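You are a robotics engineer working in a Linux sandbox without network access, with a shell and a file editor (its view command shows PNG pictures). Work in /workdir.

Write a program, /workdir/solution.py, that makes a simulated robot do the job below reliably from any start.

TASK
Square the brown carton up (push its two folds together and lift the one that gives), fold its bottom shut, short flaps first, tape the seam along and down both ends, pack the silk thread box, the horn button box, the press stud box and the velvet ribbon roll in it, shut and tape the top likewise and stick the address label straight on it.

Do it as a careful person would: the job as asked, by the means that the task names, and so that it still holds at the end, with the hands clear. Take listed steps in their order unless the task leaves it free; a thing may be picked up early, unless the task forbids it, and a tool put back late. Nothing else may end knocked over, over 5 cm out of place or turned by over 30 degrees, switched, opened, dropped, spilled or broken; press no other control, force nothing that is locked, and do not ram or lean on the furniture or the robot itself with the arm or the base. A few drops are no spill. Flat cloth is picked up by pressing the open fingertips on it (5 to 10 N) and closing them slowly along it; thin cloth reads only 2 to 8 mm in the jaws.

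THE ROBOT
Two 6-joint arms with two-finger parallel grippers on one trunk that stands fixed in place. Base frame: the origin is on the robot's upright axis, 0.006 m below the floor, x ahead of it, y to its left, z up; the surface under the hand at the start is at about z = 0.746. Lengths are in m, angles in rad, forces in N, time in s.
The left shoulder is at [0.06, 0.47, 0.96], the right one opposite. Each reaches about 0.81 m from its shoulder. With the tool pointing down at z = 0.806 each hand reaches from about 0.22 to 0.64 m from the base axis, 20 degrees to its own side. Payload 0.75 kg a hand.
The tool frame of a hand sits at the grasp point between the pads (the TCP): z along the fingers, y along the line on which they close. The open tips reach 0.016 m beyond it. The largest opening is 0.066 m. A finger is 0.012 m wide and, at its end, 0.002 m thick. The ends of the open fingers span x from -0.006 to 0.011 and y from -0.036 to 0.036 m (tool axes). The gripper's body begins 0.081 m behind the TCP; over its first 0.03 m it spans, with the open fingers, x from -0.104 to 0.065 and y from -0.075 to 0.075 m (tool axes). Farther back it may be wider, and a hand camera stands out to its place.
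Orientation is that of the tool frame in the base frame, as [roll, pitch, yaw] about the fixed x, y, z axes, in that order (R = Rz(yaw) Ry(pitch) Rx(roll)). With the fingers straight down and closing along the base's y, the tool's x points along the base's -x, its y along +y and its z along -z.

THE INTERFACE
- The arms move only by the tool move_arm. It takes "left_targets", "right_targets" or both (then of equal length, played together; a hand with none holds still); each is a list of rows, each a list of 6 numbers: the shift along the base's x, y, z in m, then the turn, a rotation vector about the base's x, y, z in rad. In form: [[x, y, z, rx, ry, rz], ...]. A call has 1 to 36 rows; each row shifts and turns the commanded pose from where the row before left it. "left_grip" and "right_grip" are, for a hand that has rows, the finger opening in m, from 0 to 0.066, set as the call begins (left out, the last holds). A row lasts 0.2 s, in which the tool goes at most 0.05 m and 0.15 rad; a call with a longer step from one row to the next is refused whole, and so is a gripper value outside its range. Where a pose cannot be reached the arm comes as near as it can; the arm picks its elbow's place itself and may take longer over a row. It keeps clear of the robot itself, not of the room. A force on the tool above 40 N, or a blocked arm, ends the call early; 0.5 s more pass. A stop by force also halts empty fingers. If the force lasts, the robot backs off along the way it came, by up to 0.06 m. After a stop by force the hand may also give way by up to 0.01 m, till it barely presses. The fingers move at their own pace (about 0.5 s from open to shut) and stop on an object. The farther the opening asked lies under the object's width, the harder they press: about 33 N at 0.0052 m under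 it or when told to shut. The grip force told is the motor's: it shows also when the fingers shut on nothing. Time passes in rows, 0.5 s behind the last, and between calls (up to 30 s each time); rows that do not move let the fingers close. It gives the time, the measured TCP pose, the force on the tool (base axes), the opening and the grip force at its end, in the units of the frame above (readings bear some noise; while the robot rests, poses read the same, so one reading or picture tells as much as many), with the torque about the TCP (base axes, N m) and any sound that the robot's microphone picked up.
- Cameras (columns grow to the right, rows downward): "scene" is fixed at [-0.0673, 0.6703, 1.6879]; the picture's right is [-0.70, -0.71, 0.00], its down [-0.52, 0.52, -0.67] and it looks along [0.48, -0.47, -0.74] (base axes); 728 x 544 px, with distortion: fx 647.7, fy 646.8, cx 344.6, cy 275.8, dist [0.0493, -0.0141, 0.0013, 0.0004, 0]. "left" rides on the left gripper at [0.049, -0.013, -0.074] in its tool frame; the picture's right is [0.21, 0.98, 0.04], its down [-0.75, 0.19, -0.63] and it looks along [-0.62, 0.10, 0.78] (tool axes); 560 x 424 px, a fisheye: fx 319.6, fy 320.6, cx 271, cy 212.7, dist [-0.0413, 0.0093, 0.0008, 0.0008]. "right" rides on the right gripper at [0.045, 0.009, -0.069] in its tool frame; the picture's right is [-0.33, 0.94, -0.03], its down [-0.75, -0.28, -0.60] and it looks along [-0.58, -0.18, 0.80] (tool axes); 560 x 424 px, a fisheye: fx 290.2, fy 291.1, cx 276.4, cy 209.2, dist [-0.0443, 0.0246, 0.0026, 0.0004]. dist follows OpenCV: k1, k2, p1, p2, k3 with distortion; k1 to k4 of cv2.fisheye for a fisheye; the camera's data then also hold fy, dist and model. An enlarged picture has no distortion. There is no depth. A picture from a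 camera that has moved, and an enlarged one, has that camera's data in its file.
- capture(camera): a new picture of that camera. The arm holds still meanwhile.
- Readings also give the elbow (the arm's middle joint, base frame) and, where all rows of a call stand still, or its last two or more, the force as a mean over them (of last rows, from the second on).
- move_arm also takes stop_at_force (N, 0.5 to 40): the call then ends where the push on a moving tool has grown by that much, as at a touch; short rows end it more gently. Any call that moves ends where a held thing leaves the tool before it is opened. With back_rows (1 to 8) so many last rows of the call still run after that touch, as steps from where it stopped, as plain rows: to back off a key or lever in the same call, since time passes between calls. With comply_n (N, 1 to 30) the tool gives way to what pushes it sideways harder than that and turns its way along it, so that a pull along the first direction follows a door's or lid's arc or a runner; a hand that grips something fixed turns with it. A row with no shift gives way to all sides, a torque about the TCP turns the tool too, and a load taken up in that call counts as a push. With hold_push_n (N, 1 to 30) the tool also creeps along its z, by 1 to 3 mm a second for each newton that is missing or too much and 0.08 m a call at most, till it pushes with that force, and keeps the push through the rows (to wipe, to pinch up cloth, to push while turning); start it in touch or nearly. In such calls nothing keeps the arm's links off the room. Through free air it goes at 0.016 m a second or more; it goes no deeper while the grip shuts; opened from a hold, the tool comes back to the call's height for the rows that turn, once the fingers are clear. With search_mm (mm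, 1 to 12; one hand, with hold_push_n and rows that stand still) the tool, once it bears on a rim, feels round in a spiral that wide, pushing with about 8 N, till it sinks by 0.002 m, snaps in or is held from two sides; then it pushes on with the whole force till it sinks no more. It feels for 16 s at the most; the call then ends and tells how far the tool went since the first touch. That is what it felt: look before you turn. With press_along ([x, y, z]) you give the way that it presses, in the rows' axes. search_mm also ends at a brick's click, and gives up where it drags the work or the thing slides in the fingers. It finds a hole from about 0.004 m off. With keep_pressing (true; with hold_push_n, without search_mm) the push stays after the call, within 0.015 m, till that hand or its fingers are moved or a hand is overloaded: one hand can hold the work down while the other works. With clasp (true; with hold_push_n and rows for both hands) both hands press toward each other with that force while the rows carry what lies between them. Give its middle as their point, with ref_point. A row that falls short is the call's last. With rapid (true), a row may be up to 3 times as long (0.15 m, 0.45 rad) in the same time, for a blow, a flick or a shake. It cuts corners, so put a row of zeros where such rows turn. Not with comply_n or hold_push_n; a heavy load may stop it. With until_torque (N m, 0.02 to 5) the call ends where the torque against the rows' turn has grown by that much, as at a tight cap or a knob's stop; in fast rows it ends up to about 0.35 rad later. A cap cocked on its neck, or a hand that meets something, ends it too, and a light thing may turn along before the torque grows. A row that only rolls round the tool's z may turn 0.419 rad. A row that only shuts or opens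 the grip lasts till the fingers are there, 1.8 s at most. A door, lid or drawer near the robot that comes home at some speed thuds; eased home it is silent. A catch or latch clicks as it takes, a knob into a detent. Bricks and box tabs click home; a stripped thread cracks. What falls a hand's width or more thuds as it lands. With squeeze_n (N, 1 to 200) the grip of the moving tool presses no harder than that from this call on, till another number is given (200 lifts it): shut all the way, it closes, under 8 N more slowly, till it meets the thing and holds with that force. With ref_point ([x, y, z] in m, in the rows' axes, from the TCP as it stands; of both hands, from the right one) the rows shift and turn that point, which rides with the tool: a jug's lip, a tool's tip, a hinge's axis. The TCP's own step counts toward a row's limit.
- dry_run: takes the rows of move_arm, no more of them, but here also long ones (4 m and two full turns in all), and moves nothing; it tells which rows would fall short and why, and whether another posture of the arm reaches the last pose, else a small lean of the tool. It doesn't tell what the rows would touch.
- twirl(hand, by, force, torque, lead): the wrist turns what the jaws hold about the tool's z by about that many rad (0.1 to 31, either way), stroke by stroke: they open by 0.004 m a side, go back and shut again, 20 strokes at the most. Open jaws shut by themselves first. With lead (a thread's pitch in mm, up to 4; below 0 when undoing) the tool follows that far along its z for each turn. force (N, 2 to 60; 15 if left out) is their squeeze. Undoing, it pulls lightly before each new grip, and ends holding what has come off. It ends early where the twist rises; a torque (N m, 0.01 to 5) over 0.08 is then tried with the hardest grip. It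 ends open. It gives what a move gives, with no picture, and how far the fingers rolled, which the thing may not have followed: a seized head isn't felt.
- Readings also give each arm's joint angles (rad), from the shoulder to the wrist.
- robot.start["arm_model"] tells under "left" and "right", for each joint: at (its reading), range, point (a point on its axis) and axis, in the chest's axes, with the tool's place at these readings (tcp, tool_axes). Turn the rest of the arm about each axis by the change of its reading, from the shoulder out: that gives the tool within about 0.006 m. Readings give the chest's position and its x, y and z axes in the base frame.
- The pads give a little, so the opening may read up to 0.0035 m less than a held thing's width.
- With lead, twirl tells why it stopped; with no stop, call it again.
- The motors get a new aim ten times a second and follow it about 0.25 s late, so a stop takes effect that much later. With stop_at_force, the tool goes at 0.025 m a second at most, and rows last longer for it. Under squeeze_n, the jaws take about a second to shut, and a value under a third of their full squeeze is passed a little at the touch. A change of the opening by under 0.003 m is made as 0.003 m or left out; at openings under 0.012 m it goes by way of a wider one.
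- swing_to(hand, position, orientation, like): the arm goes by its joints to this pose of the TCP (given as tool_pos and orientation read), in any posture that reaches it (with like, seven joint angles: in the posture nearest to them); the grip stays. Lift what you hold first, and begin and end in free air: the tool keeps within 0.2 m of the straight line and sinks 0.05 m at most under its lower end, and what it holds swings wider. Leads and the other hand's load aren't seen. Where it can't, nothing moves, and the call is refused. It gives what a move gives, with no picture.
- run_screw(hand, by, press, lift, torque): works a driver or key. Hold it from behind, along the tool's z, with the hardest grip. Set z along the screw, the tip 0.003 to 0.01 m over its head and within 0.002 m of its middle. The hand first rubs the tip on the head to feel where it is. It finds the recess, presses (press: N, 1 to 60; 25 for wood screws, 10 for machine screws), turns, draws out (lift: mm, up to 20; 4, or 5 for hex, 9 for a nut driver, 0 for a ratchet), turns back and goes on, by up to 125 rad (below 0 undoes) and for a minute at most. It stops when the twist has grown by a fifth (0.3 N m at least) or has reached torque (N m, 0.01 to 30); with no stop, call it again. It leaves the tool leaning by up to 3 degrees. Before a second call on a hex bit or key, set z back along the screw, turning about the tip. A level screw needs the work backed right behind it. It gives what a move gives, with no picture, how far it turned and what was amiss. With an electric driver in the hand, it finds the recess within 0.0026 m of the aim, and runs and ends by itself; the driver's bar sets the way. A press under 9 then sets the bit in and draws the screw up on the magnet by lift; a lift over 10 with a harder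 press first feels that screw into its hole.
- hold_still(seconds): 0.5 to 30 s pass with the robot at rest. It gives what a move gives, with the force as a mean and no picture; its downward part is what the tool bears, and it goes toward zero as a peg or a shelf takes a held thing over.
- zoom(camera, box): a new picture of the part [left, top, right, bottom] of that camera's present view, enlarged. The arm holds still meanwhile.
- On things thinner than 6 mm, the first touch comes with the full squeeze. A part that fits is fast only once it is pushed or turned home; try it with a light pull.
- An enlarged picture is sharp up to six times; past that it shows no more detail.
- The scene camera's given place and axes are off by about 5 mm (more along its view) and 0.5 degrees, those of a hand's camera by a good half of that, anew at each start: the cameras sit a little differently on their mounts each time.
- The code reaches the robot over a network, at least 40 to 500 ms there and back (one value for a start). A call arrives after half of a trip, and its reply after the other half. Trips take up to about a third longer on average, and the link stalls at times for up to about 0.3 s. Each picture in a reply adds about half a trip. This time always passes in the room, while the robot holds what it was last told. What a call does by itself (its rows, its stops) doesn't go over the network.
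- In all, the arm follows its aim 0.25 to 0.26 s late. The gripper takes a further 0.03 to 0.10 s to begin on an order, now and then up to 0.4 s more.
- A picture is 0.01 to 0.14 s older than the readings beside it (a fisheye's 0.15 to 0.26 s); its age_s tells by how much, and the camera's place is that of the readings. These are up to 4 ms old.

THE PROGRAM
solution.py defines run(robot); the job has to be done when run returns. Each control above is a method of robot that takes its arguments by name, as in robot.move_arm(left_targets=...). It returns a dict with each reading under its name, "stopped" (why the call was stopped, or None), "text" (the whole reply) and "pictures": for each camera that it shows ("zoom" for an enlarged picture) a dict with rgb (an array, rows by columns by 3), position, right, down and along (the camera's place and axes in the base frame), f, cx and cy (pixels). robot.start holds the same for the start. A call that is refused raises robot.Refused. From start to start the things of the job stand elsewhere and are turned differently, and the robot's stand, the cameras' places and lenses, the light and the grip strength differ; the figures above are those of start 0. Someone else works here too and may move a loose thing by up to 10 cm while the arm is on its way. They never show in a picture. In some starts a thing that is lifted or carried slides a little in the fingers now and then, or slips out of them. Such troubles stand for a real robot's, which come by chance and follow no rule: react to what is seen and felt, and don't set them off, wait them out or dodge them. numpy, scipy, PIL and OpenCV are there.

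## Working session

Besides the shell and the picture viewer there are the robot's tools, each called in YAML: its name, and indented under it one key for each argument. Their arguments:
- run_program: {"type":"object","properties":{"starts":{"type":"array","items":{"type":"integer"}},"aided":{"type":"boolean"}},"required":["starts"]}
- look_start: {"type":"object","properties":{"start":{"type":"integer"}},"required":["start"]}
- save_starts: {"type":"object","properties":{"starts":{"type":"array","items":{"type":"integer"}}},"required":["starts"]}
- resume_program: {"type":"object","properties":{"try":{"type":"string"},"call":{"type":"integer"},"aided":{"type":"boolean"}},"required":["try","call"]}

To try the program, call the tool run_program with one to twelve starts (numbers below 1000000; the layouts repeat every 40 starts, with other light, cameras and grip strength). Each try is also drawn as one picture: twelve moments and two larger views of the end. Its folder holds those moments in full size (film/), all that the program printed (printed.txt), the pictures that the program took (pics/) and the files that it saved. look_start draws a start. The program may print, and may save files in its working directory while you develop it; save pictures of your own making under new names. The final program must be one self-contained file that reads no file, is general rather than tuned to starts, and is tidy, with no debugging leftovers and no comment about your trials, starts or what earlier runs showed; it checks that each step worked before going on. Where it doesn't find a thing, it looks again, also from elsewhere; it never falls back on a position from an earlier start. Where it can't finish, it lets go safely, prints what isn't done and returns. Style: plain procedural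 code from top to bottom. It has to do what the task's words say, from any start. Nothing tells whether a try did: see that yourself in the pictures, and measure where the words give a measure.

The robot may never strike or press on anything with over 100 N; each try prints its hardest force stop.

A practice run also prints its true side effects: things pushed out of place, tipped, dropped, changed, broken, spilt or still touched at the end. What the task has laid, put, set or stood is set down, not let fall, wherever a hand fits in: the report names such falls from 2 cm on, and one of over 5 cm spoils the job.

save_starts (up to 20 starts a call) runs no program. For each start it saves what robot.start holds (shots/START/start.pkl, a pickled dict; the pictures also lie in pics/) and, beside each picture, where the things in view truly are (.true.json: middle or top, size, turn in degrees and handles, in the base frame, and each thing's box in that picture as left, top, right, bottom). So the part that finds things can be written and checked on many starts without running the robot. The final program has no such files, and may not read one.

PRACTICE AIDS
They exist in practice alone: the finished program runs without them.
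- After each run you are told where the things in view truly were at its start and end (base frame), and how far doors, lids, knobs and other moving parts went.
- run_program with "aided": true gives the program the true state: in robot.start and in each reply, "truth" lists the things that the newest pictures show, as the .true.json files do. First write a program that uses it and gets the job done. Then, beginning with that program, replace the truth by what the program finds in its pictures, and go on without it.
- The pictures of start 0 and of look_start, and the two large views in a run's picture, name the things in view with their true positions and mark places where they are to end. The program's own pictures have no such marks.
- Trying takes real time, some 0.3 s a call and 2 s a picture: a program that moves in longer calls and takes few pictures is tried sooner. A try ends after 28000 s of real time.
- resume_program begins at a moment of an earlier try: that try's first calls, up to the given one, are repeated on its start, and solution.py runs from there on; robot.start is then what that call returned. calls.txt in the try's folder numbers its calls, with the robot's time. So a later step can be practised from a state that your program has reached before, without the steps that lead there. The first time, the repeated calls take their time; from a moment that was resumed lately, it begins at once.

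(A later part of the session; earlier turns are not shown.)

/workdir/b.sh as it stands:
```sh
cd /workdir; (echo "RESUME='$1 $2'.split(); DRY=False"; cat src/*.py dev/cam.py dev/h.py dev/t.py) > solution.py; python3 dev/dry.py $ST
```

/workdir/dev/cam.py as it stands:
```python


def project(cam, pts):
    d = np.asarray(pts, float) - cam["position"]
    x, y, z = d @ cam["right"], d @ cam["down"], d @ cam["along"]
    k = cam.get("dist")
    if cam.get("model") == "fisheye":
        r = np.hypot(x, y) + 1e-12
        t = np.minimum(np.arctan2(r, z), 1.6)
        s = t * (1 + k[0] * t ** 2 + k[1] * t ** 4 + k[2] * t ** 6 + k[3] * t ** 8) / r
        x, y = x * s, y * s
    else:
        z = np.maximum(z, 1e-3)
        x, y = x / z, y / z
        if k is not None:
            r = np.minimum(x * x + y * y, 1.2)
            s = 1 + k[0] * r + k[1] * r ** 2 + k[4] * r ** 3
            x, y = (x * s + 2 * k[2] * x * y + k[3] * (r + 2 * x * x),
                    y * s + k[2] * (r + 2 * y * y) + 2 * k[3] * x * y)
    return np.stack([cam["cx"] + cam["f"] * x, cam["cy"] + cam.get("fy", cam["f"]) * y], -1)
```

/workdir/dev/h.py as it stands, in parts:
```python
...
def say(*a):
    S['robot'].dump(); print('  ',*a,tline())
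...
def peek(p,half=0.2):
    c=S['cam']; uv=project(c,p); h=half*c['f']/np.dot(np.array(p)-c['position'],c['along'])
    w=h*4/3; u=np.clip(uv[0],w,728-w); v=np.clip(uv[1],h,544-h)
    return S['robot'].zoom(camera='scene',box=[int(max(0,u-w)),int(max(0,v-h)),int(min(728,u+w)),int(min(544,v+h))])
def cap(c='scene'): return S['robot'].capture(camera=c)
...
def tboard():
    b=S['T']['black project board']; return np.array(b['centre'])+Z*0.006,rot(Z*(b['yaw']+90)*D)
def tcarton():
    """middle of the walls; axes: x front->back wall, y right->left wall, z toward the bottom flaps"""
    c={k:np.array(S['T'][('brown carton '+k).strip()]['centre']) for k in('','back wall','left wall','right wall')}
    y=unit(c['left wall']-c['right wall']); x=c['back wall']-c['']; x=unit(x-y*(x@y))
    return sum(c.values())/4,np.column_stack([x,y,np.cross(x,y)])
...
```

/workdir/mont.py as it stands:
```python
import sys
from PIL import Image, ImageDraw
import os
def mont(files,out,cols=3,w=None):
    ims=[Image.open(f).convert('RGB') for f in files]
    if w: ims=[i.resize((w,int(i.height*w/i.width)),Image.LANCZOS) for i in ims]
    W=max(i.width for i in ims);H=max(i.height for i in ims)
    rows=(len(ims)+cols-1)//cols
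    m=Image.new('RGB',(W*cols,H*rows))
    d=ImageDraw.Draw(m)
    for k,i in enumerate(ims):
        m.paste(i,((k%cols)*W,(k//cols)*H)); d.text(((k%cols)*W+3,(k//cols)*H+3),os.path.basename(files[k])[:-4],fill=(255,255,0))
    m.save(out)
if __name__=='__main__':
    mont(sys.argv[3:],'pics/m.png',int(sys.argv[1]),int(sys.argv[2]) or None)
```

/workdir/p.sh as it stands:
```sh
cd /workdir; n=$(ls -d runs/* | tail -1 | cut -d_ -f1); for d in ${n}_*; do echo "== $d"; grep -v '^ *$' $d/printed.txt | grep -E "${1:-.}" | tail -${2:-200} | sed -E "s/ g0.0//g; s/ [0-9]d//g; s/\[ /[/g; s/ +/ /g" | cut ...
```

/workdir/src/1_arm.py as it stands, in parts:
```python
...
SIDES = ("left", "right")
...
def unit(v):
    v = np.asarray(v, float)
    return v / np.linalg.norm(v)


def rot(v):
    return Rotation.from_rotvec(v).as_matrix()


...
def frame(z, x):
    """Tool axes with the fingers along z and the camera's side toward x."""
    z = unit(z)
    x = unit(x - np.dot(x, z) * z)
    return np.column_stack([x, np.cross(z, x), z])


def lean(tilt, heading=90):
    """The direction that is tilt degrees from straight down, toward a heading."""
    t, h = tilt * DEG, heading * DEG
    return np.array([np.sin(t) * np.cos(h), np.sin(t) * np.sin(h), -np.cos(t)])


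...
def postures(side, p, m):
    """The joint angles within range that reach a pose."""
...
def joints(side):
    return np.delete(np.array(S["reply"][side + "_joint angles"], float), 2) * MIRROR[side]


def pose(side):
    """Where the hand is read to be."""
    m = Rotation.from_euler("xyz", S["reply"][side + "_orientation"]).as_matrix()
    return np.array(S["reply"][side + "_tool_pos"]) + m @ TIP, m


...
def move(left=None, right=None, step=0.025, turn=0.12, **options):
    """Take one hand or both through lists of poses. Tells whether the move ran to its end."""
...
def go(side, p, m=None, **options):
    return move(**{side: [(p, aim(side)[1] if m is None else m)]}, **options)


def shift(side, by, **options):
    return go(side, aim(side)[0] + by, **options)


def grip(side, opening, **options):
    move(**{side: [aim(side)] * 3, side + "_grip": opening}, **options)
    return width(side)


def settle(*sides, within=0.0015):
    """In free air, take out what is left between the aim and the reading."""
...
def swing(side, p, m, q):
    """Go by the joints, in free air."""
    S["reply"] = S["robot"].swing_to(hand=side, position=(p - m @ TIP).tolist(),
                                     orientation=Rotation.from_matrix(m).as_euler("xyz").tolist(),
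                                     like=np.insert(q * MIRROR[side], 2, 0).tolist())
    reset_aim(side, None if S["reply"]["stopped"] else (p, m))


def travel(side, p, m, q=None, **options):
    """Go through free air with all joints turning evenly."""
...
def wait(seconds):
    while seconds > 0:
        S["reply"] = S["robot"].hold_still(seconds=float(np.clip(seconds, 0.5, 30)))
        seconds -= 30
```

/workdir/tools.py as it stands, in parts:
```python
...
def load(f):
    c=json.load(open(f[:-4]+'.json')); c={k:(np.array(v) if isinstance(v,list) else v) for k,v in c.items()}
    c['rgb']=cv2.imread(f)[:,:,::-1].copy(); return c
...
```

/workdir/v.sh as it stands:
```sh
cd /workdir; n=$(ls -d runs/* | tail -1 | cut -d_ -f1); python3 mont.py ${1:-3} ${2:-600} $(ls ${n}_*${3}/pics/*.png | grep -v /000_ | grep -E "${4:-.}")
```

View /workdir/pics/m.png

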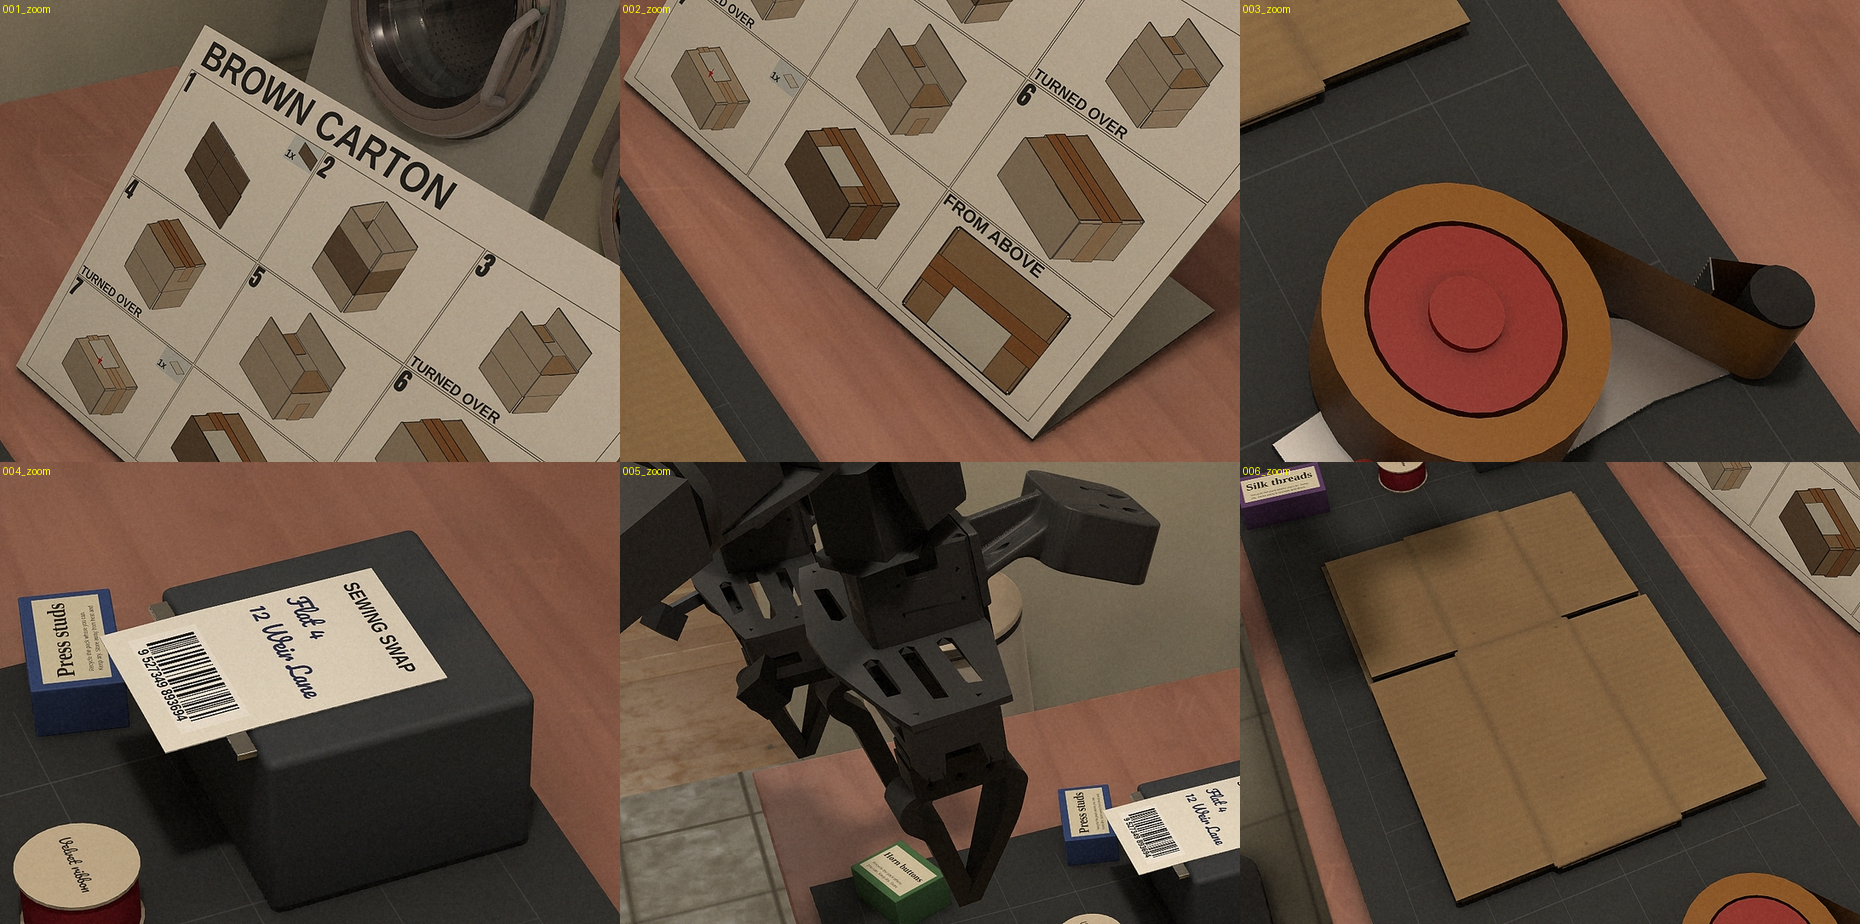

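```bash
cd /workdir && cat >> dev/h.py <<'EOF'
def sync():
    for s in SIDES: swing(s,*pose(s),joints(s))
def cstate():
    c,K=tcarton(); say('carton',(c*1000).round(),'x',K[:,0].round(2),'z',K[:,2].round(2))
def qs(side,p,m): print(side,[q.round(2) for q in postures(side,p,m)])
EOF
cat > dev/t.py <<'EOF'
def main(robot):
    sync(); cap()
    c,K=tcarton(); y=K[:,1]; x=np.cross(y,Z); b=tboard()[0][2]; say(joints('left'),joints('right'),pose('left')[0],pose('right')[0])
    e=c-x*0.125+Z*0.0733
    z=unit(x*np.cos(40*D)+y*np.sin(40*D)-Z*0.15)
    m=frame(z,np.cross(z,Z))
    piv=c+x*0.125-Z*0.075
    def at(t,p=e+x*0.018):
        R=rot(y*t*D); return piv-x*0.2*t/90+R@(p-piv),rot(y*t*D*0.87)@m
    if DRY:
        for t in (0,30,60,90): qs('right',*at(t))
    shift('right',Z*0.06)
    travel('right',e-x*0.05+Z*0.1,m,right_grip=0.04)
    go('right',e-x*0.03); settle('right'); go('right',at(0)[0],step=0.01); grip('right',0); peek(c,0.25)
    for t in (30,60,90): move(right=[at(u) for u in np.arange(t-25,t+1,5)],step=0.01); cstate()
    peek(c,0.25)
    grip('right',0.03); shift('right',Z*0.05); cap(); cstate()
EOF
V=1 sh b.sh 034_start9 31 | head -30
```

```text
32 L[449 81 857] e[0 0 0] 0d F[-1 0 1] g0.0   
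33 R[ 412 -289 938] e[0 0 0] 0d F[ 0 2 -5] g0.0   
   [-0.6689  0.5939  1.3868 -0.3688  0.9361 -2.0458] [0.245  0.0746 1.921  0.4945 1.051  1.6323] [0.4488 0.081  0.857 ] [ 0.4118 -0.2887  0.9377] 
right [array([ 1.19,  0.41,  2.4 , -2.48,  1.16,  1.37]), array([ 1.19,  0.41,  2.4 ,  0.66, -1.16, -1.77])]
right [array([ 0.96, -0.03,  2.2 , -1.95,  0.26,  0.85]), array([ 0.96, -0.03,  2.2 ,  1.19, -0.26, -2.29])]
right [array([ 0.65,  0.1 ,  1.75,  0.43,  0.55, -1.38]), array([ 0.65,  0.1 ,  1.75, -2.71, -0.55,  1.76])]
right [array([ 0.45,  0.49,  1.24,  0.65,  1.08, -1.35]), array([ 0.45,  0.49,  1.24, -2.49, -1.08,  1.79])]
35 R[ 413 -289 1015] e[ 1 0 18] 2d F[ 0 2 -5] g0.0   
36 R[ 363 -193 980] e[-49 96 -17] 179d F[ 0 2 -5] g40.0   
37 R[270 -93 994] e[-2 2 -1] 1d F[ 0 2 -5] g40.0   
38 R[294 -93 899] e[2 4 4] 1d F[ 0 2 -5] g40.0   
39 R[ 289 -100 892] e[-3 -4 -3] 1d F[ 0 2 -5] g40.0   
40 R[295 -93 898] e[3 4 3] 1d F[ 0 2 -5] g40.0   
41 R[289 -99 900] e[-3 -2 5] 0d F[ 0 2 -5] g40.0   
42 R[ 340 -101 894] e[ 0 1 -1] 0d F[ 0 2 -5] g40.0   
43 R[ 340 -101 894] e[ 0 1 -1] 0d F[ 0 2 -5] g3.0   
45 R[ 379 -105 1010] e[ 1 1 19] 2d F[ 0 2 -5] g3.0   
   carton [ 446. -114.  822.] x [-0.01  0.    1.  ] z [-0.99  0.11 -0.01] 
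46 R[ 453 -114 1029] e[3 1 7] 1d F[ 0 2 -5] g3.0   
   carton [ 446. -114.  822.] x [-0.01  0.    1.  ] z [-0.99  0.11 -0.01] 
47 R[ 522 -122 988] e[3 0 9] 1d F[ 0 2 -5] g3.0   
   carton [ 446. -114.  822.] x [-0.01  0.    1.  ] z [-0.99  0.11 -0.01] 
49 R[ 522 -122 988] e[3 0 9] 1d F[ 0 2 -5] g30.0   
50 R[ 518 -126 1061] e[-1 -3 32] 3d F[ 0 2 -5] g30.0   
   carton [ 446. -114.  822.] x [-0.01  0.    1.  ] z [-0.99  0.11 -0.01] 
END 51 103
```

```bash
cd /workdir && cat > dev/t.py <<'EOF'
def main(robot):
    sync(); cap()
    c,K=tcarton(); y=K[:,1]; x=np.cross(y,Z); b=tboard()[0][2]
    e=c-x*0.125+Z*0.0733
    z=unit(x-Z*0.15)
    m=frame(z,-np.cross(z,Z))
    piv=c+x*0.125-Z*0.075
    def at(t,p=e+x*0.018):
        R=rot(y*t*D); return piv-(x*0.24+y*0.04)*t/90+R@(p-piv),rot(y*t*D*0.85)@m
    if DRY:
        for t in (0,30,60,90): qs('right',*at(t))
    shift('right',Z*0.06)
    travel('right',e-x*0.03+Z*0.1,m,right_grip=0.04)
    go('right',e-x*0.02); settle('right'); go('right',at(0)[0],step=0.01); grip('right',0); peek(c,0.25)
    for t in (30,60,90): move(right=[at(u) for u in np.arange(t-25,t+1,5)],step=0.01); cstate()
    peek(c,0.25)
    grip('right',0.03); shift('right',Z*0.04); cap(); cstate()
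EOF
V=1 sh b.sh 034_start9 31 | grep -E "^right|END|Trouble"
```

```text
right [array([ 1.4 ,  0.61,  1.91, -1.53,  1.42, -2.2 ]), array([ 1.4 ,  0.61,  1.91,  1.61, -1.42,  0.94])]
right [array([ 1.24,  0.21,  1.81, -1.08,  1.16, -2.86]), array([ 1.24,  0.21,  1.81,  2.06, -1.16,  0.28])]
right [array([ 0.94,  0.23,  1.44, -0.49,  1.22,  2.73]), array([ 0.94,  0.23,  1.44,  2.66, -1.22, -0.41])]
right [array([ 0.67,  0.54,  1.02, -0.06,  1.53,  2.35])]
    raise Trouble(f"the {side} hand can't reach {np.round(p, 3)}")
Trouble: the right hand can't reach [ 0.376 -0.123  1.005]
END 45 98
```

resume_program:
  try: "034_start9"
  call: 31
  aided: true

```text
start 9: the program ran to its end; ended at 98 s after 13 calls; force stops 0; side effects: swap carton back bottom is still touched; picture: runs/037_start9/film.png
truly, at the start (base frame, m): brown carton middle [0.449, -0.078, 0.745], turned -93.0 degrees; silk thread box middle [0.343, 0.147, 0.76], turned -145.0 degrees; brown carton inside top [0.405, -0.076, 0.821], turned -93.0 degrees; horn button box middle [0.376, 0.245, 0.759], turned 87.0 degrees; press stud box middle [0.566, 0.259, 0.757], turned 161.0 degrees; velvet ribbon roll middle [0.427, 0.128, 0.757], turned 50.0 degrees; address label middle [0.535, 0.143, 0.818], turned -93.0 degrees; label feeder middle [0.561, 0.142, 0.78], turned -93.0 degrees; brown carton front bottom flap middle [0.361, -0.074, 0.745], turned to 0.0 degrees (shut 90.0, open 0.0); brown carton left bottom flap middle [0.366, -0.044, 0.751], turned to 0.0 degrees (shut 90.0, open 0.0); brown carton back bottom flap middle [0.353, -0.223, 0.754], turned to 0.0 degrees (shut 90.0, open 0.0); brown carton left wall middle [0.451, -0.048, 0.751], turned to 2.0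 degrees (shut 90.0, open 0.0); brown carton right bottom flap middle [0.356, -0.254, 0.747], turned to -0.0 degrees (shut 90.0, open 0.0); black project board middle [0.441, -0.153, 0.737], turned -93.0 degrees; brown carton back wall middle [0.442, -0.228, 0.754], turned to 178.0 degrees (shut 90.0, open 0.0); brown carton right wall middle [0.44, -0.258, 0.747], turned to 2.0 degrees (shut 90.0, open 0.0)
truly, at the end (base frame, m): brown carton middle [0.383, -0.113, 0.799], turned -96.0 degrees; silk thread box middle [0.343, 0.147, 0.76], turned -145.0 degrees; brown carton inside top [0.379, -0.112, 0.888], turned -96.0 degrees; horn button box middle [0.376, 0.245, 0.759], turned 87.0 degrees; press stud box middle [0.566, 0.259, 0.757], turned 161.0 degrees; velvet ribbon roll middle [0.427, 0.128, 0.757], turned 50.0 degrees; address label middle [0.535, 0.143, 0.818], turned -93.0 degrees; brown carton back bottom flap middle [0.378, -0.115, 0.981], turned to -7.2 degrees (shut 90.0, open 0.0); brown carton left wall middle [0.429, -0.011, 0.868], turned to 88.8 degrees (shut 90.0, open 0.0); brown carton back wall middle [0.453, -0.122, 0.936], turned to 91.2 degrees (shut 90.0, open 0.0); brown carton right bottom flap middle [0.333, -0.217, 0.907], turned to -0.2 degrees (shut 90.0, open 0.0); brown carton left top flap middle [0.504, -0.018, 0.829], turned to -0.0 degrees (shut 90.0, open 0.0); brown carton left bottom flap middle [0.354, -0.004, 0.907], turned to -0.0 degrees (shut 90.0, open 0.0); label feeder middle [0.561, 0.142, 0.78], turned -93.0 degrees; brown carton front bottom flap middle [0.305, -0.105, 0.841], turned to 1.0 degrees (shut 90.0, open 0.0); brown carton right wall middle [0.408, -0.224, 0.868], turned to 88.8 degrees (shut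 90.0, open 0.0)
truly, parts that move: brown carton front bottom flap turns from 90 (shut) to 0 (open) degrees: 0 at the start, 0 to 1 on the way, 1 at the end; brown carton left bottom flap turns from 90 (shut) to 0 (open) degrees: 0 at the start, 0 to 0 on the way, -0 at the end; brown carton back bottom flap turns from 90 (shut) to 0 (open) degrees: 0 at the start, -7.2 to 0.1 on the way, -7.2 at the end; brown carton left wall turns from 90 (shut) to 0 (open) degrees: 2 at the start, 2 to 93.3 on the way, 88.8 at the end; brown carton right bottom flap turns from 90 (shut) to 0 (open) degrees: -0 at the start, -0.2 to -0 on the way, -0.2 at the end; brown carton back wall turns from 90 (shut) to 0 (open) degrees: 178 at the start, 86.7 to 178 on the way, 91.2 at the end; brown carton right wall turns from 90 (shut) to 0 (open) degrees: 2 at the start, 2 to 93.3 on the way, 88.8 at the end; brown carton left top flap turns from 90 (shut) to 0 (open) degrees: -0 at the start, -0 to -0 on the way, -0 at the end
```

```bash
cd /workdir && sed -i 's/m=frame(z,-np.cross(z,Z))/m=frame(z,np.cross(z,Z))/' dev/t.py && V=1 sh b.sh 034_start9 31 | grep -E "^right|END|Trouble"
```

```text
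right [array([ 1.4 ,  0.62,  1.89, -1.53,  1.42,  0.93]), array([ 1.4 ,  0.62,  1.89,  1.61, -1.42, -2.21])]
right [array([ 1.25,  0.22,  1.79, -1.08,  1.16,  0.27]), array([ 1.25,  0.22,  1.79,  2.06, -1.16, -2.87])]
right [array([ 0.94,  0.24,  1.43, -0.49,  1.23, -0.41]), array([ 0.94,  0.24,  1.43,  2.65, -1.23,  2.73])]
right [array([ 0.67,  0.55,  0.99, -0.06,  1.54, -0.78])]
END 51 101
```

resume_program:
  try: "034_start9"
  call: 31
  aided: true

```text
start 9: the program ran to its end; ended at 100 s after 19 calls; force stops 0; side effects: none; picture: runs/038_start9/film.png
truly, at the start (base frame, m): brown carton middle [0.449, -0.078, 0.745], turned -93.0 degrees; silk thread box middle [0.343, 0.147, 0.76], turned -145.0 degrees; brown carton inside top [0.405, -0.076, 0.821], turned -93.0 degrees; horn button box middle [0.376, 0.245, 0.759], turned 87.0 degrees; press stud box middle [0.566, 0.259, 0.757], turned 161.0 degrees; velvet ribbon roll middle [0.427, 0.128, 0.757], turned 50.0 degrees; address label middle [0.535, 0.143, 0.818], turned -93.0 degrees; label feeder middle [0.561, 0.142, 0.78], turned -93.0 degrees; brown carton front bottom flap middle [0.361, -0.074, 0.745], turned to 0.0 degrees (shut 90.0, open 0.0); brown carton left bottom flap middle [0.366, -0.044, 0.751], turned to 0.0 degrees (shut 90.0, open 0.0); brown carton back bottom flap middle [0.353, -0.223, 0.754], turned to 0.0 degrees (shut 90.0, open 0.0); brown carton left wall middle [0.451, -0.048, 0.751], turned to 2.0 degrees (shut 90.0, open 0.0); brown carton right bottom flap middle [0.356, -0.254, 0.747], turned to -0.0 degrees (shut 90.0, open 0.0); black project board middle [0.441, -0.153, 0.737], turned -93.0 degrees; brown carton back wall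 middle [0.442, -0.228, 0.754], turned to 178.0 degrees (shut 90.0, open 0.0); brown carton right wall middle [0.44, -0.258, 0.747], turned to 2.0 degrees (shut 90.0, open 0.0)
truly, at the end (base frame, m): brown carton middle [0.332, -0.11, 0.869], turned -93.0 degrees; silk thread box middle [0.343, 0.147, 0.76], turned -145.0 degrees; brown carton inside top [0.408, -0.114, 0.914], turned -93.0 degrees; horn button box middle [0.376, 0.245, 0.759], turned 87.0 degrees; press stud box middle [0.566, 0.259, 0.757], turned 161.0 degrees; address label middle [0.535, 0.143, 0.818], turned -93.0 degrees; brown carton back bottom flap middle [0.484, -0.131, 0.958], turned to -0.1 degrees (shut 90.0, open 0.0); brown carton left wall middle [0.414, -0.014, 0.869], turned to 85.0 degrees (shut 90.0, open 0.0); brown carton right bottom flap middle [0.402, -0.227, 0.954], turned to -0.2 degrees (shut 90.0, open 0.0); brown carton left top flap middle [0.414, -0.014, 0.785], turned to -0.0 degrees (shut 90.0, open 0.0); brown carton left bottom flap middle [0.414, -0.014, 0.954], turned to -0.0 degrees (shut 90.0, open 0.0); label feeder middle [0.561, 0.142, 0.78], turned -93.0 degrees; brown carton front bottom flap middle [0.332, -0.11, 0.958], turned to 1.0 degrees (shut 90.0, open 0.0); brown carton back wall middle [0.484, -0.131, 0.869], turned to 95.0 degrees (shut 90.0, open 0.0); brown carton right wall middle [0.402, -0.227, 0.869], turned to 85.0 degrees (shut 90.0, open 0.0); brown carton back top flap middle [0.484, -0.131, 0.781], turned to 0.1 degrees (shut 90.0, open 0.0)
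truly, parts that move: brown carton front bottom flap turns from 90 (shut) to 0 (open) degrees: 0 at the start, 0 to 1 on the way, 1 at the end; brown carton left bottom flap turns from 90 (shut) to 0 (open) degrees: 0 at the start, 0 to 0 on the way, -0 at the end; brown carton back bottom flap turns from 90 (shut) to 0 (open) degrees: 0 at the start, -7.2 to 0.1 on the way, -0.1 at the end; brown carton left wall turns from 90 (shut) to 0 (open) degrees: 2 at the start, 2 to 93.3 on the way, 85 at the end; brown carton right bottom flap turns from 90 (shut) to 0 (open) degrees: -0 at the start, -0.2 to -0 on the way, -0.2 at the end; brown carton back wall turns from 90 (shut) to 0 (open) degrees: 178 at the start, 86.7 to 178 on the way, 95 at the end; brown carton right wall turns from 90 (shut) to 0 (open) degrees: 2 at the start, 2 to 93.3 on the way, 85 at the end; brown carton left top flap turns from 90 (shut) to 0 (open) degrees: -0 at the start, -0 to -0 on the way, -0 at the end
```

```bash
cd /workdir && sh p.sh; sh v.sh 2 600 "" zoom
```

```text
== runs/038_start9
32 L[449 81 855] e[0 1 -2] F[-1 1 3] 
33 R[412 -290 937] e[0 -1 -1] F[0 -1 3] 
35 R[410 -290 998] e[-1 0 0] F[0 0 -4] 
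36 R[310 -123 985] e[-102 167 -13] 176d F[0 2 3] g40.0 
37 R[292 -98 994] e[0 -1 -1] F[1 0 1] g40.0 
38 R[302 -97 897] e[0 1 2] F[-1 -6 3] g40.0 
39 R[303 -98 892] e[1 0 -3] F[0 1 2] g40.0 
40 R[302 -99 895] e[1 -1 0] F[0 1 -5] g40.0 
41 R[339 -101 898] e[-1 1 3] F[-1 -3 -2] g40.0 
42 R[340 -98 901] e[0 4 6] F[-1 0 2] g3.2 | W93.3 c[446,-118,745] y-96 t0 
44 R[364 -119 992] e[1 -1 1] F[0 2 -4] g2.5 | W89.1 c[383,-113,799] y-95 t27 BB=-7 
 carton [418. -118. 868.] x [0.46 -0.04 0.89] z [-0.88 0.08 0.46] 
45 R[420 -139 1023] e[-1 -1 1] F[-4 -7 -4] g2.5 | W87.8 c[343,-112,851] y-94 t57 BB=-4 
 carton [407. -120. 893.] x [0.84 -0.07 0.54] z [-0.54 0.01 0.84] 
46 R[474 -159 980] e[-1 -2 2] F[-10 -7 -4] g2.5 | W85.0 c[328,-114,876] y-94 t87 
 carton [403. -126. 880.] x [1. -0.08 0.05] z [-0.06 -0.07 1. ] 
48 R[474 -159 981] e[-1 -1 2] F[-10 -8 -4] g30.2 | W85.0 c[332,-110,869] y-93 t90 
49 R[473 -159 1020] e[-2 -1 1] F[-10 -8 -5] g30.2 
 carton [408. -120. 869.] x [1. -0.06 0. ] z [-0. 0. 1.] 
END 50 100
```

View /workdir/pics/m.png

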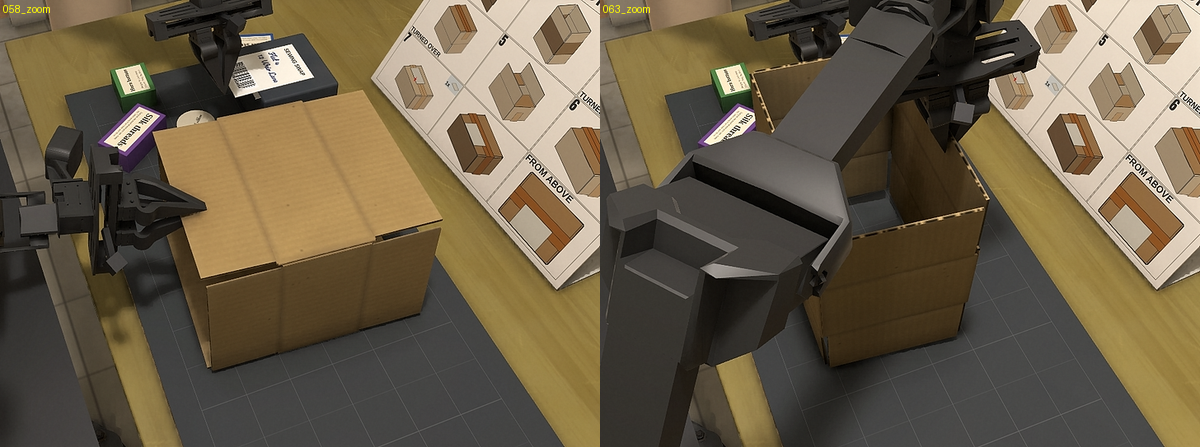

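```bash
cd /workdir && cat > dev/t.py <<'EOF'
def main(robot):
    cap(); c,K=tcarton(); x,y=K[:,0],K[:,1]
    m=frame(lean(15,60),x)
    h=c-y*0.1033+Z*0.0465
    def arc(t,r=0.05): return (h+r*(y*np.sin(t*D)+Z*np.cos(t*D))+0.003*(Z*np.sin(t*D)-y*np.cos(t*D)),m)
    travel('right',arc(-10)[0]+Z*0.07,m,right_grip=0); go('right',arc(-25)[0])
    def sweep(a,b,r=0.05,step=0.01): move(right=[arc(t,r) for t in np.linspace(a,b,int(abs(b-a)/8)+2)],step=step)
    sweep(-20,30); sweep(30,-10); sweep(-10,60); sweep(60,0); sweep(0,90); peek(c+Z*0.05,0.2); sweep(90,0); wait(10); say('free10')
    for w in(10,30,60):
        sweep(20,90); wait(w); sweep(90,10); say('held',w); wait(10); say('free10')
    wait(30); say('free40')
    sweep(20,130,0.042); sweep(130,20,0.042); wait(10); say('free10')
EOF
sh b.sh 038_start9 50
```

```text
END 78 149
```

resume_program:
  try: "038_start9"
  call: 50
  aided: true

```text
start 9: the program ran to its end; ended at 332 s after 28 calls; force stops 0; side effects: none; picture: runs/039_start9/film.png
truly, at the start (base frame, m): brown carton middle [0.449, -0.078, 0.745], turned -93.0 degrees; silk thread box middle [0.343, 0.147, 0.76], turned -145.0 degrees; brown carton inside top [0.405, -0.076, 0.821], turned -93.0 degrees; horn button box middle [0.376, 0.245, 0.759], turned 87.0 degrees; press stud box middle [0.566, 0.259, 0.757], turned 161.0 degrees; velvet ribbon roll middle [0.427, 0.128, 0.757], turned 50.0 degrees; address label middle [0.535, 0.143, 0.818], turned -93.0 degrees; label feeder middle [0.561, 0.142, 0.78], turned -93.0 degrees; brown carton front bottom flap middle [0.361, -0.074, 0.745], turned to 0.0 degrees (shut 90.0, open 0.0); brown carton left bottom flap middle [0.366, -0.044, 0.751], turned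 to 0.0 degrees (shut 90.0, open 0.0); brown carton back bottom flap middle [0.353, -0.223, 0.754], turned to 0.0 degrees (shut 90.0, open 0.0); brown carton left wall middle [0.451, -0.048, 0.751], turned to 2.0 degrees (shut 90.0, open 0.0); brown carton right bottom flap middle [0.356, -0.254, 0.747], turned to -0.0 degrees (shut 90.0, open 0.0); black project board middle [0.441, -0.153, 0.737], turned -93.0 degrees; brown carton back wall middle [0.442, -0.228, 0.754], turned to 178.0 degrees (shut 90.0, open 0.0); brown carton right wall middle [0.44, -0.258, 0.747], turned to 2.0 degrees (shut 90.0, open 0.0)
truly, at the end (base frame, m): brown carton middle [0.336, -0.052, 0.869], turned -91.0 degrees; silk thread box middle [0.343, 0.147, 0.76], turned -145.0 degrees; horn button box middle [0.376, 0.245, 0.759], turned 87.0 degrees; press stud box middle [0.566, 0.259, 0.757], turned 161.0 degrees; address label middle [0.535, 0.143, 0.818], turned -93.0 degrees; brown carton right bottom flap middle [0.411, -0.165, 0.954], turned to 1.3 degrees (shut 90.0, open 0.0); brown carton left wall middle [0.414, 0.047, 0.869], turned to 84.9 degrees (shut 90.0, open 0.0); brown carton left top flap middle [0.414, 0.047, 0.785], turned to -0.0 degrees (shut 90.0, open 0.0); brown carton left bottom flap middle [0.414, 0.047, 0.954], turned to -0.0 degrees (shut 90.0, open 0.0); brown carton right wall middle [0.411, -0.166, 0.869], turned to 84.9 degrees (shut 90.0, open 0.0); label feeder middle [0.561, 0.142, 0.78], turned -93.0 degrees; brown carton back wall middle [0.489, -0.067, 0.869], turned to 95.1 degrees (shut 90.0, open 0.0); brown carton back bottom flap middle [0.489, -0.067, 0.958], turned to -0.1 degrees (shut 90.0, open 0.0); brown carton front bottom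 flap middle [0.336, -0.052, 0.958], turned to 1.0 degrees (shut 90.0, open 0.0); brown carton back top flap middle [0.488, -0.067, 0.781], turned to 0.7 degrees (shut 90.0, open 0.0); brown carton right top flap middle [0.411, -0.166, 0.785], turned to 0.0 degrees (shut 90.0, open 0.0)
truly, parts that move: brown carton front bottom flap turns from 90 (shut) to 0 (open) degrees: 0 at the start, 0 to 1 on the way, 1 at the end; brown carton left bottom flap turns from 90 (shut) to 0 (open) degrees: 0 at the start, 0 to 0 on the way, -0 at the end; brown carton back bottom flap turns from 90 (shut) to 0 (open) degrees: 0 at the start, -7.2 to 0.1 on the way, -0.1 at the end; brown carton left wall turns from 90 (shut) to 0 (open) degrees: 2 at the start, 2 to 93.3 on the way, 84.9 at the end; brown carton right bottom flap turns from 90 (shut) to 0 (open) degrees: -0 at the start, -0.2 to 1.9 on the way, 1.3 at the end; brown carton back wall turns from 90 (shut) to 0 (open) degrees: 178 at the start, 86.7 to 178 on the way, 95.1 at the end; brown carton right wall turns from 90 (shut) to 0 (open) degrees: 2 at the start, 2 to 93.3 on the way, 84.9 at the end; brown carton left top flap turns from 90 (shut) to 0 (open) degrees: -0 at the start, -0 to -0 on the way, -0 at the end
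```

```bash
cd /workdir && sh p.sh
```

```text
== runs/039_start9
52 R[401 -235 1035] e[0 0 1] F[6 5 3] 
53 R[401 -249 961] e[0 -2 2] F[0 1 3] 
54 R[404 -205 962] e[1 -3 1] F[-6 -5 0] | W85.0 c[333,-84,869] y-92 t90 
55 R[401 -236 965] e[0 -1 1] F[7 6 2] 
56 R[404 -182 946] e[0 0 3] F[-6 -5 -1] | W85.0 c[334,-61,869] y-91 t90 
57 R[402 -226 967] e[0 0 1] F[8 5 0] 
58 R[405 -175 919] e[0 -2 1] F[2 0 4] | W84.9 c[335,-54,869] y-91 t90 
60 R[403 -228 965] e[1 -1 0] F[7 6 -1] | W84.9 c[335,-53,869] y-91 t90 
 free10 
62 R[405 -175 920] e[0 -1 1] F[2 0 4] 
64 R[402 -219 965] e[0 -1 0] F[7 5 -1] 
 held 10 
 free10 
66 R[405 -174 919] e[0 0 0] F[1 0 5] 
68 R[402 -218 966] e[0 0 1] F[6 6 -1] 
 held 30 
 free10 
70 R[405 -173 920] e[0 0 1] F[1 0 4] | W84.9 c[335,-52,869] y-91 t90 
73 R[402 -217 965] e[-1 0 0] F[8 5 0] 
 held 60 
 free10 
 free40 
76 R[404 -188 894] e[0 2 3] F[4 4 10] | W84.9 c[336,-52,869] y-91 t90 
77 R[402 -211 956] e[-1 1 0] F[6 5 0] 
 free10 
END 78 332
```

```bash
cd /workdir && cat > dev/t.py <<'EOF'
def main(robot):
    cap(); c,K=tcarton(); x,y=K[:,0],K[:,1]
    M={1:frame(lean(15,60),x),-1:frame(lean(30,-60),x)}
    def arc(s,t,r=0.05): return (c-s*y*0.1065+Z*0.0465+r*(s*y*np.sin(t*D)+Z*np.cos(t*D))+0.003*(Z*np.sin(t*D)-s*y*np.cos(t*D)),M[s])
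    shift('left',Z*0.15)
    travel('right',arc(1,-20)[0]+Z*0.07,M[1],right_grip=0); travel('left',arc(-1,-30)[0]+Z*0.07,M[-1],left_grip=0)
    def sweep(a,b,r=0.05,step=0.01,k=1): 
        ts=np.linspace(a,b,int(abs(b-a)/8)+2); move([arc(-1,min(t,90)*k,0.05) for t in ts],[arc(1,t,r) for t in ts],step=step)
    sweep(-25,-20)
    sweep(-20,30); sweep(30,-10); sweep(-10,60); sweep(60,0); sweep(0,90); peek(c+Z*0.05,0.2); sweep(90,0); wait(10); say('free10')
    for w in(10,30,60):
        sweep(20,90); wait(w); sweep(90,10); say('held',w); wait(10); say('free10')
    wait(30); say('free40')
    sweep(20,130,0.042); sweep(130,20,0.042); wait(10); say('free10')
EOF
sh b.sh 038_start9 50
```

```text
END 81 163
```

resume_program:
  try: "038_start9"
  call: 50
  aided: true

```text
start 9: the program ran to its end; ended at 346 s after 31 calls; force stops 0; side effects: none; picture: runs/040_start9/film.png
truly, at the start (base frame, m): brown carton middle [0.449, -0.078, 0.745], turned -93.0 degrees; silk thread box middle [0.343, 0.147, 0.76], turned -145.0 degrees; brown carton inside top [0.405, -0.076, 0.821], turned -93.0 degrees; horn button box middle [0.376, 0.245, 0.759], turned 87.0 degrees; press stud box middle [0.566, 0.259, 0.757], turned 161.0 degrees; velvet ribbon roll middle [0.427, 0.128, 0.757], turned 50.0 degrees; address label middle [0.535, 0.143, 0.818], turned -93.0 degrees; label feeder middle [0.561, 0.142, 0.78], turned -93.0 degrees; brown carton front bottom flap middle [0.361, -0.074, 0.745], turned to 0.0 degrees (shut 90.0, open 0.0); brown carton left bottom flap middle [0.366, -0.044, 0.751], turned to 0.0 degrees (shut 90.0, open 0.0); brown carton back bottom flap middle [0.353, -0.223, 0.754], turned to 0.0 degrees (shut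 90.0, open 0.0); brown carton left wall middle [0.451, -0.048, 0.751], turned to 2.0 degrees (shut 90.0, open 0.0); brown carton right bottom flap middle [0.356, -0.254, 0.747], turned to -0.0 degrees (shut 90.0, open 0.0); black project board middle [0.441, -0.153, 0.737], turned -93.0 degrees; brown carton back wall middle [0.442, -0.228, 0.754], turned to 178.0 degrees (shut 90.0, open 0.0); brown carton right wall middle [0.44, -0.258, 0.747], turned to 2.0 degrees (shut 90.0, open 0.0)
truly, at the end (base frame, m): brown carton middle [0.337, -0.114, 0.869], turned -96.0 degrees; silk thread box middle [0.343, 0.147, 0.76], turned -145.0 degrees; brown carton inside top [0.413, -0.121, 0.914], turned -96.0 degrees; horn button box middle [0.376, 0.245, 0.759], turned 87.0 degrees; press stud box middle [0.566, 0.259, 0.757], turned 161.0 degrees; velvet ribbon roll middle [0.427, 0.128, 0.757], turned 50.0 degrees; address label middle [0.535, 0.143, 0.818], turned -93.0 degrees; brown carton left bottom flap middle [0.42, -0.047, 0.939], turned to 53.0 degrees (shut 90.0, open 0.0); brown carton right bottom flap middle [0.406, -0.196, 0.934], turned to 62.2 degrees (shut 90.0, open 0.0); brown carton left wall middle [0.424, -0.017, 0.869], turned to 88.7 degrees (shut 90.0, open 0.0); brown carton right wall middle [0.402, -0.229, 0.869], turned to 88.7 degrees (shut 90.0, open 0.0); brown carton front bottom flap middle [0.337, -0.114, 0.958], turned to 1.0 degrees (shut 90.0, open 0.0); brown carton back bottom flap middle [0.489, -0.132, 0.958], turned to -0.1 degrees (shut 90.0, open 0.0); brown carton back wall middle [0.489, -0.132, 0.869], turned to 91.3 degrees (shut 90.0, open 0.0); brown carton left top flap middle [0.424, -0.017, 0.785], turned to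 -0.0 degrees (shut 90.0, open 0.0); brown carton right top flap middle [0.402, -0.229, 0.785], turned to 0.0 degrees (shut 90.0, open 0.0)
truly, parts that move: brown carton front bottom flap turns from 90 (shut) to 0 (open) degrees: 0 at the start, 0 to 1 on the way, 1 at the end; brown carton left bottom flap turns from 90 (shut) to 0 (open) degrees: 0 at the start, 0 to 89.9 on the way, 53 at the end; brown carton back bottom flap turns from 90 (shut) to 0 (open) degrees: 0 at the start, -0.1 to 0 on the way, -0.1 at the end; brown carton left wall turns from 90 (shut) to 0 (open) degrees: 2 at the start, 2 to 89.5 on the way, 88.7 at the end; brown carton right bottom flap turns from 90 (shut) to 0 (open) degrees: -0 at the start, -0.2 to 120.6 on the way, 62.2 at the end; brown carton back wall turns from 90 (shut) to 0 (open) degrees: 178 at the start, 90.5 to 178 on the way, 91.3 at the end; brown carton right wall turns from 90 (shut) to 0 (open) degrees: 2 at the start, 2 to 89.5 on the way, 88.7 at the end; brown carton left top flap turns from 90 (shut) to 0 (open) degrees: -0 at the start, -0 to -0 on the way, -0 at the end
```

```bash
cd /workdir && sh p.sh
```

```text
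== runs/040_start9
52 L[449 81 1008] e[0 0 1] F[-1 1 -4] 
53 R[401 -248 1032] e[0 -2 1] F[7 4 4] 
54 L[423 30 1019] e[-25 -51 12] 143d F[7 -8 3] 
55 L[416 15 1025] e[0 1 -3] F[8 -9 3] 
56 L[415 7 962] e[0 1 0] F[-6 8 -1] R[400 -247 962] e[-1 0 1] F[-6 -4 -3] 
57 L[420 -30 963] e[7 6 3] F[-7 14 0] R[407 -210 963] e[4 -5 3] F[-4 -8 1] | W86.6 c[335,-110,869] y-94 t90 LB=19 RB=22 
58 L[414 -1 962] e[0 1 -2] F[8 -11 1] R[401 -240 965] e[-1 -1 1] F[8 5 1] | W86.5 c[331,-111,869] y-94 t90 LB=6 RB=8 
59 L[419 -51 949] e[7 5 6] F[-6 13 2] R[408 -188 948] e[3 -3 5] F[-5 -6 2] | W88.8 c[336,-113,869] y-95 t90 LB=51 RB=52 
60 L[413 -10 964] e[-1 1 -2] F[8 -11 2] R[401 -232 966] e[-1 -2 1] F[7 5 1] | W87.9 c[332,-113,869] y-94 t90 LB=23 RB=24 
61 L[414 -63 927] e[3 1 8] F[2 -1 8] R[406 -177 923] e[1 0 5] F[2 0 7] | W89.2 c[335,-113,869] y-96 t90 LB=84 RB=84 
63 L[413 -12 963] e[-1 0 -3] F[9 -11 1] R[401 -229 966] e[0 1 0] F[7 6 0] | W89.1 c[334,-113,869] y-96 t90 LB=42 RB=42 
 free10 
65 L[413 -63 924] e[2 1 5] F[2 -2 8] R[406 -177 923] e[1 0 4] F[2 0 6] | W89.3 c[336,-114,869] y-96 t90 LB=89 RB=84 
67 L[414 -19 964] e[0 1 -1] F[8 -12 2] R[402 -221 966] e[-1 0 1] F[7 5 0] | W89.1 c[335,-113,869] y-96 t90 LB=53 RB=50 
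 held 10 
 free10 
69 L[413 -63 923] e[2 1 5] F[1 -1 7] R[406 -178 922] e[1 -1 3] F[1 0 6] | W89.5 c[337,-114,869] y-96 t90 LB=89 RB=86 
71 L[414 -20 963] e[0 0 -2] F[8 -12 1] R[403 -220 964] e[0 1 -1] F[7 5 -1] | W89.3 c[336,-114,869] y-96 t90 LB=53 RB=51 
 held 30 
 free10 
73 L[413 -64 924] e[2 0 5] F[2 -2 7] R[405 -175 921] e[0 2 3] F[0 0 6] | W89.3 c[337,-114,869] y-96 t90 LB=88 RB=86 
76 L[414 -20 962] e[0 0 -3] F[10 -11 2] R[403 -221 966] e[1 0 1] F[7 5 -1] | W88.8 c[337,-113,869] y-96 t90 LB=53 RB=51 
 held 60 
 free10 
 free40 
79 L[413 -64 924] e[2 0 5] F[1 -1 6] R[404 -189 896] e[0 4 5] F[0 3 7] | W88.9 c[337,-114,869] y-96 t90 LB=89 RB=121 
80 L[412 -27 960] e[-1 1 -3] F[8 -11 1] R[403 -215 958] e[0 0 2] F[6 5 -1] | W88.7 c[337,-114,869] y-96 t90 LB=53 RB=62 
 free10 
END 81 346
```

```bash
cd /workdir && grep -n "def gun" -A12 dev/x0.py | head -70; ls runs/02*/pics/*.png | grep -v 000_ | tr '\n' ' '
```

```text
133:def gunframe():
134-    b=S['T']['black project board']; B=rot(Z*(b['yaw']+90)*D); o=np.array(b['centre'])+Z*0.006
135-    return o+B@[0.007,-0.321,0],B@rot(Z*10*D)
136:def gunm(phi,az=0):
137-    return rot(Z*az*D)@rot(X*-phi*D)@frame(X,Z)
138-def like(s,q):
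139-    q=np.array(q)*([-1,1,1,-1,1,-1] if s=='left' else 1); return [float(x) for x in np.insert(q,2,0)]
140:def gunfit(beta=33):
141-    """gun axes in the tool frame and roller place, from truth"""
142-    from scipy.optimize import least_squares
143-    t=S['T']['red tape gun']; p,m=pose('right'); G0=m@rot(Y*beta*D)@DOWN
144-    h=np.array(t['handles'][0]) if 'handles' in t else None
145-    def res(v):
146-        G=rot(v)@G0; r=[np.arccos(G[2,2])-t['tilt']*D,np.cross(G[:,0],[np.cos(t['yaw']*D),np.sin(t['yaw']*D),0])[2],*(v*0.02)]
147-        if h is not None: r+=list((h-t['centre']-G@[-0.094,-0.017,0])/0.095)
148-        else: r+=list(np.cross(G[:,1],m[:,1])*0.2)
149-        return r
150-    s=least_squares(res,np.zeros(3)); G=rot(s.x)@G0; R=t['centre']+G@[0.141,-0.051,0]
151-    S['Gt']=m.T@G; S['R']=m.T@(R-p)
152-    print('   gun in tool',np.degrees(rotvec(S['Gt']@DOWN)).round(1),'roller',R.round(3),S['R'].round(3),'axis',G[:,2].round(2),'res',round(s.cost,5))
--
154:def gunat(a,phi,az=0):
155-    m=gunm(phi,az)@DOWN@S['Gt'].T
156-    return np.array(a)-m@S['R'],m
157-def lying():
158-    t=S['T']['brown carton']; C=rot(Z*(t['yaw']+90)*D); o=np.array(t['centre']); o[2]=S['T']['black project board']['foot_top_z'][1]
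159-    return o,C
160-def wall(): return S['T']['brown carton right wall']['now']
161-def tl(a,az=90): return np.array([np.sin(a*D)*np.cos(az*D),np.sin(a*D)*np.sin(az*D),-np.cos(a*D)])
162-def sw(s,p,m):
163-    qs=ik(s,p,m); assert qs,('no ik',s,p)
164-    q=max(qs,key=lambda q:q[4]); swing(s,p,m,like=like(s,q))
165-def ang(n): return S['T'][f'brown carton {n} flap']['now']
runs/021_start7/pics/135_scene.png runs/021_start7/pics/145_zoom.png runs/021_start7/pics/153_zoom.png runs/022_start7/pics/146_zoom.png runs/022_start7/pics/147_left.png runs/022_start7/pics/148_right.png runs/022_start7/pics/153_left.png runs/022_start7/pics/154_right.png runs/022_start7/pics/155_zoom.png runs/022_start7/pics/161_left.png runs/022_start7/pics/162_right.png runs/022_start7/pics/163_zoom.png runs/023_start7/pics/147_zoom.png runs/024_start7/pics/147_zoom.png runs/024_start7/pics/157_scene.png runs/025_start2/pics/001_scene.png runs/025_start2/pics/009_scene.png runs/025_start2/pics/016_scene.png runs/025_start2/pics/023_scene.png runs/025_start2/pics/030_scene.png runs/025_start2/pics/037_scene.png runs/025_start2/pics/044_scene.png runs/025_start2/pics/051_scene.png runs/025_start2/pics/058_scene.png runs/025_start2/pics/065_scene.png runs/025_start7/pics/001_scene.png runs/025_start7/pics/009_scene.png runs/025_start7/pics/016_scene.png runs/025_start7/pics/023_scene.png runs/025_start7/pics/030_scene.png runs/025_start7/pics/037_scene.png runs/025_start7/pics/044_scene.png runs/025_start7/pics/051_scene.png runs/025_start7/pics/059_scene.png runs/025_start7/pics/066_scene.png runs/026_start2/pics/001_scene.png runs/026_start2/pics/010_scene.png runs/026_start2/pics/018_scene.png runs/026_start2/pics/026_scene.png runs/026_start2/pics/034_scene.png runs/026_start2/pics/042_scene.png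 runs/026_start2/pics/050_scene.png runs/026_start2/pics/058_scene.png runs/027_start7/pics/001_scene.png runs/027_start7/pics/010_scene.png runs/027_start7/pics/019_scene.png runs/027_start7/pics/027_scene.png runs/027_start7/pics/036_scene.png runs/028_start7/pics/146_left.png runs/028_start7/pics/147_right.png runs/029_start7/pics/159_left.png runs/029_start7/pics/160_right.png 
```

View /workdir/runs/002_start4/pics/003_zoom.png

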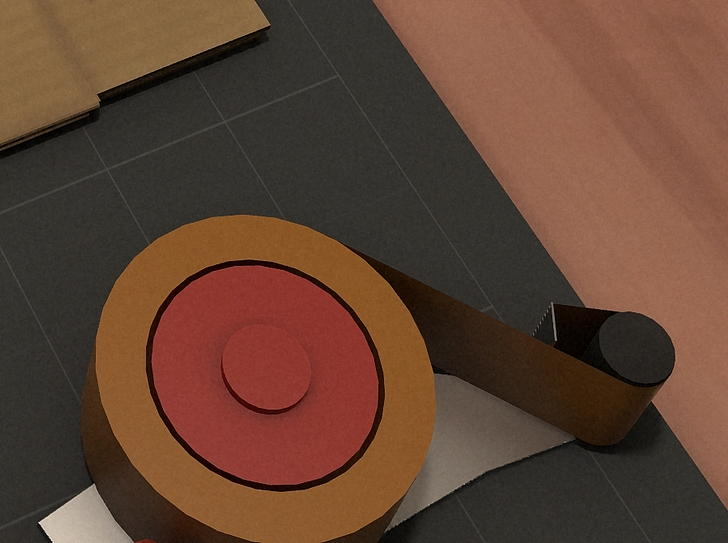

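```bash
cd /workdir && python3 mont.py 3 600 runs/022_start7/pics/155_zoom.png runs/022_start7/pics/161_left.png runs/023_start7/pics/147_zoom.png runs/024_start7/pics/147_zoom.png runs/028_start7/pics/146_left.png runs/029_start7/pics/160_right.png; grep -h -o '{"name": "red tape gun"[^}]*}' shots/{0,4,7}/pics/*scene.true.json | head -3; python3 -c "
import json
for s in (0,4,7):
  t=json.load(open(f'shots/{s}/pics/000_scene.true.json'))
  t=t if isinstance(t,list) else t['things']
  print([x for x in t if 'gun' in x['name']])
"
```

```text
{"name": "red tape gun", "centre": [0.476, -0.604, 0.787], "size": [0.307, 0.125, 0.058], "yaw": 10.0, "tilt": 0, "foot_top_z": [0.758, 0.816], "handles": [[0.387, -0.637, 0.787]], "box": [512, 89, 636, 159]}
[{'name': 'red tape gun', 'centre': [0.476, -0.604, 0.787], 'size': [0.307, 0.125, 0.058], 'yaw': 10.0, 'tilt': 0, 'foot_top_z': [0.758, 0.816], 'handles': [[0.387, -0.637, 0.787]], 'box': [512, 89, 636, 159]}]
[]
[]
```

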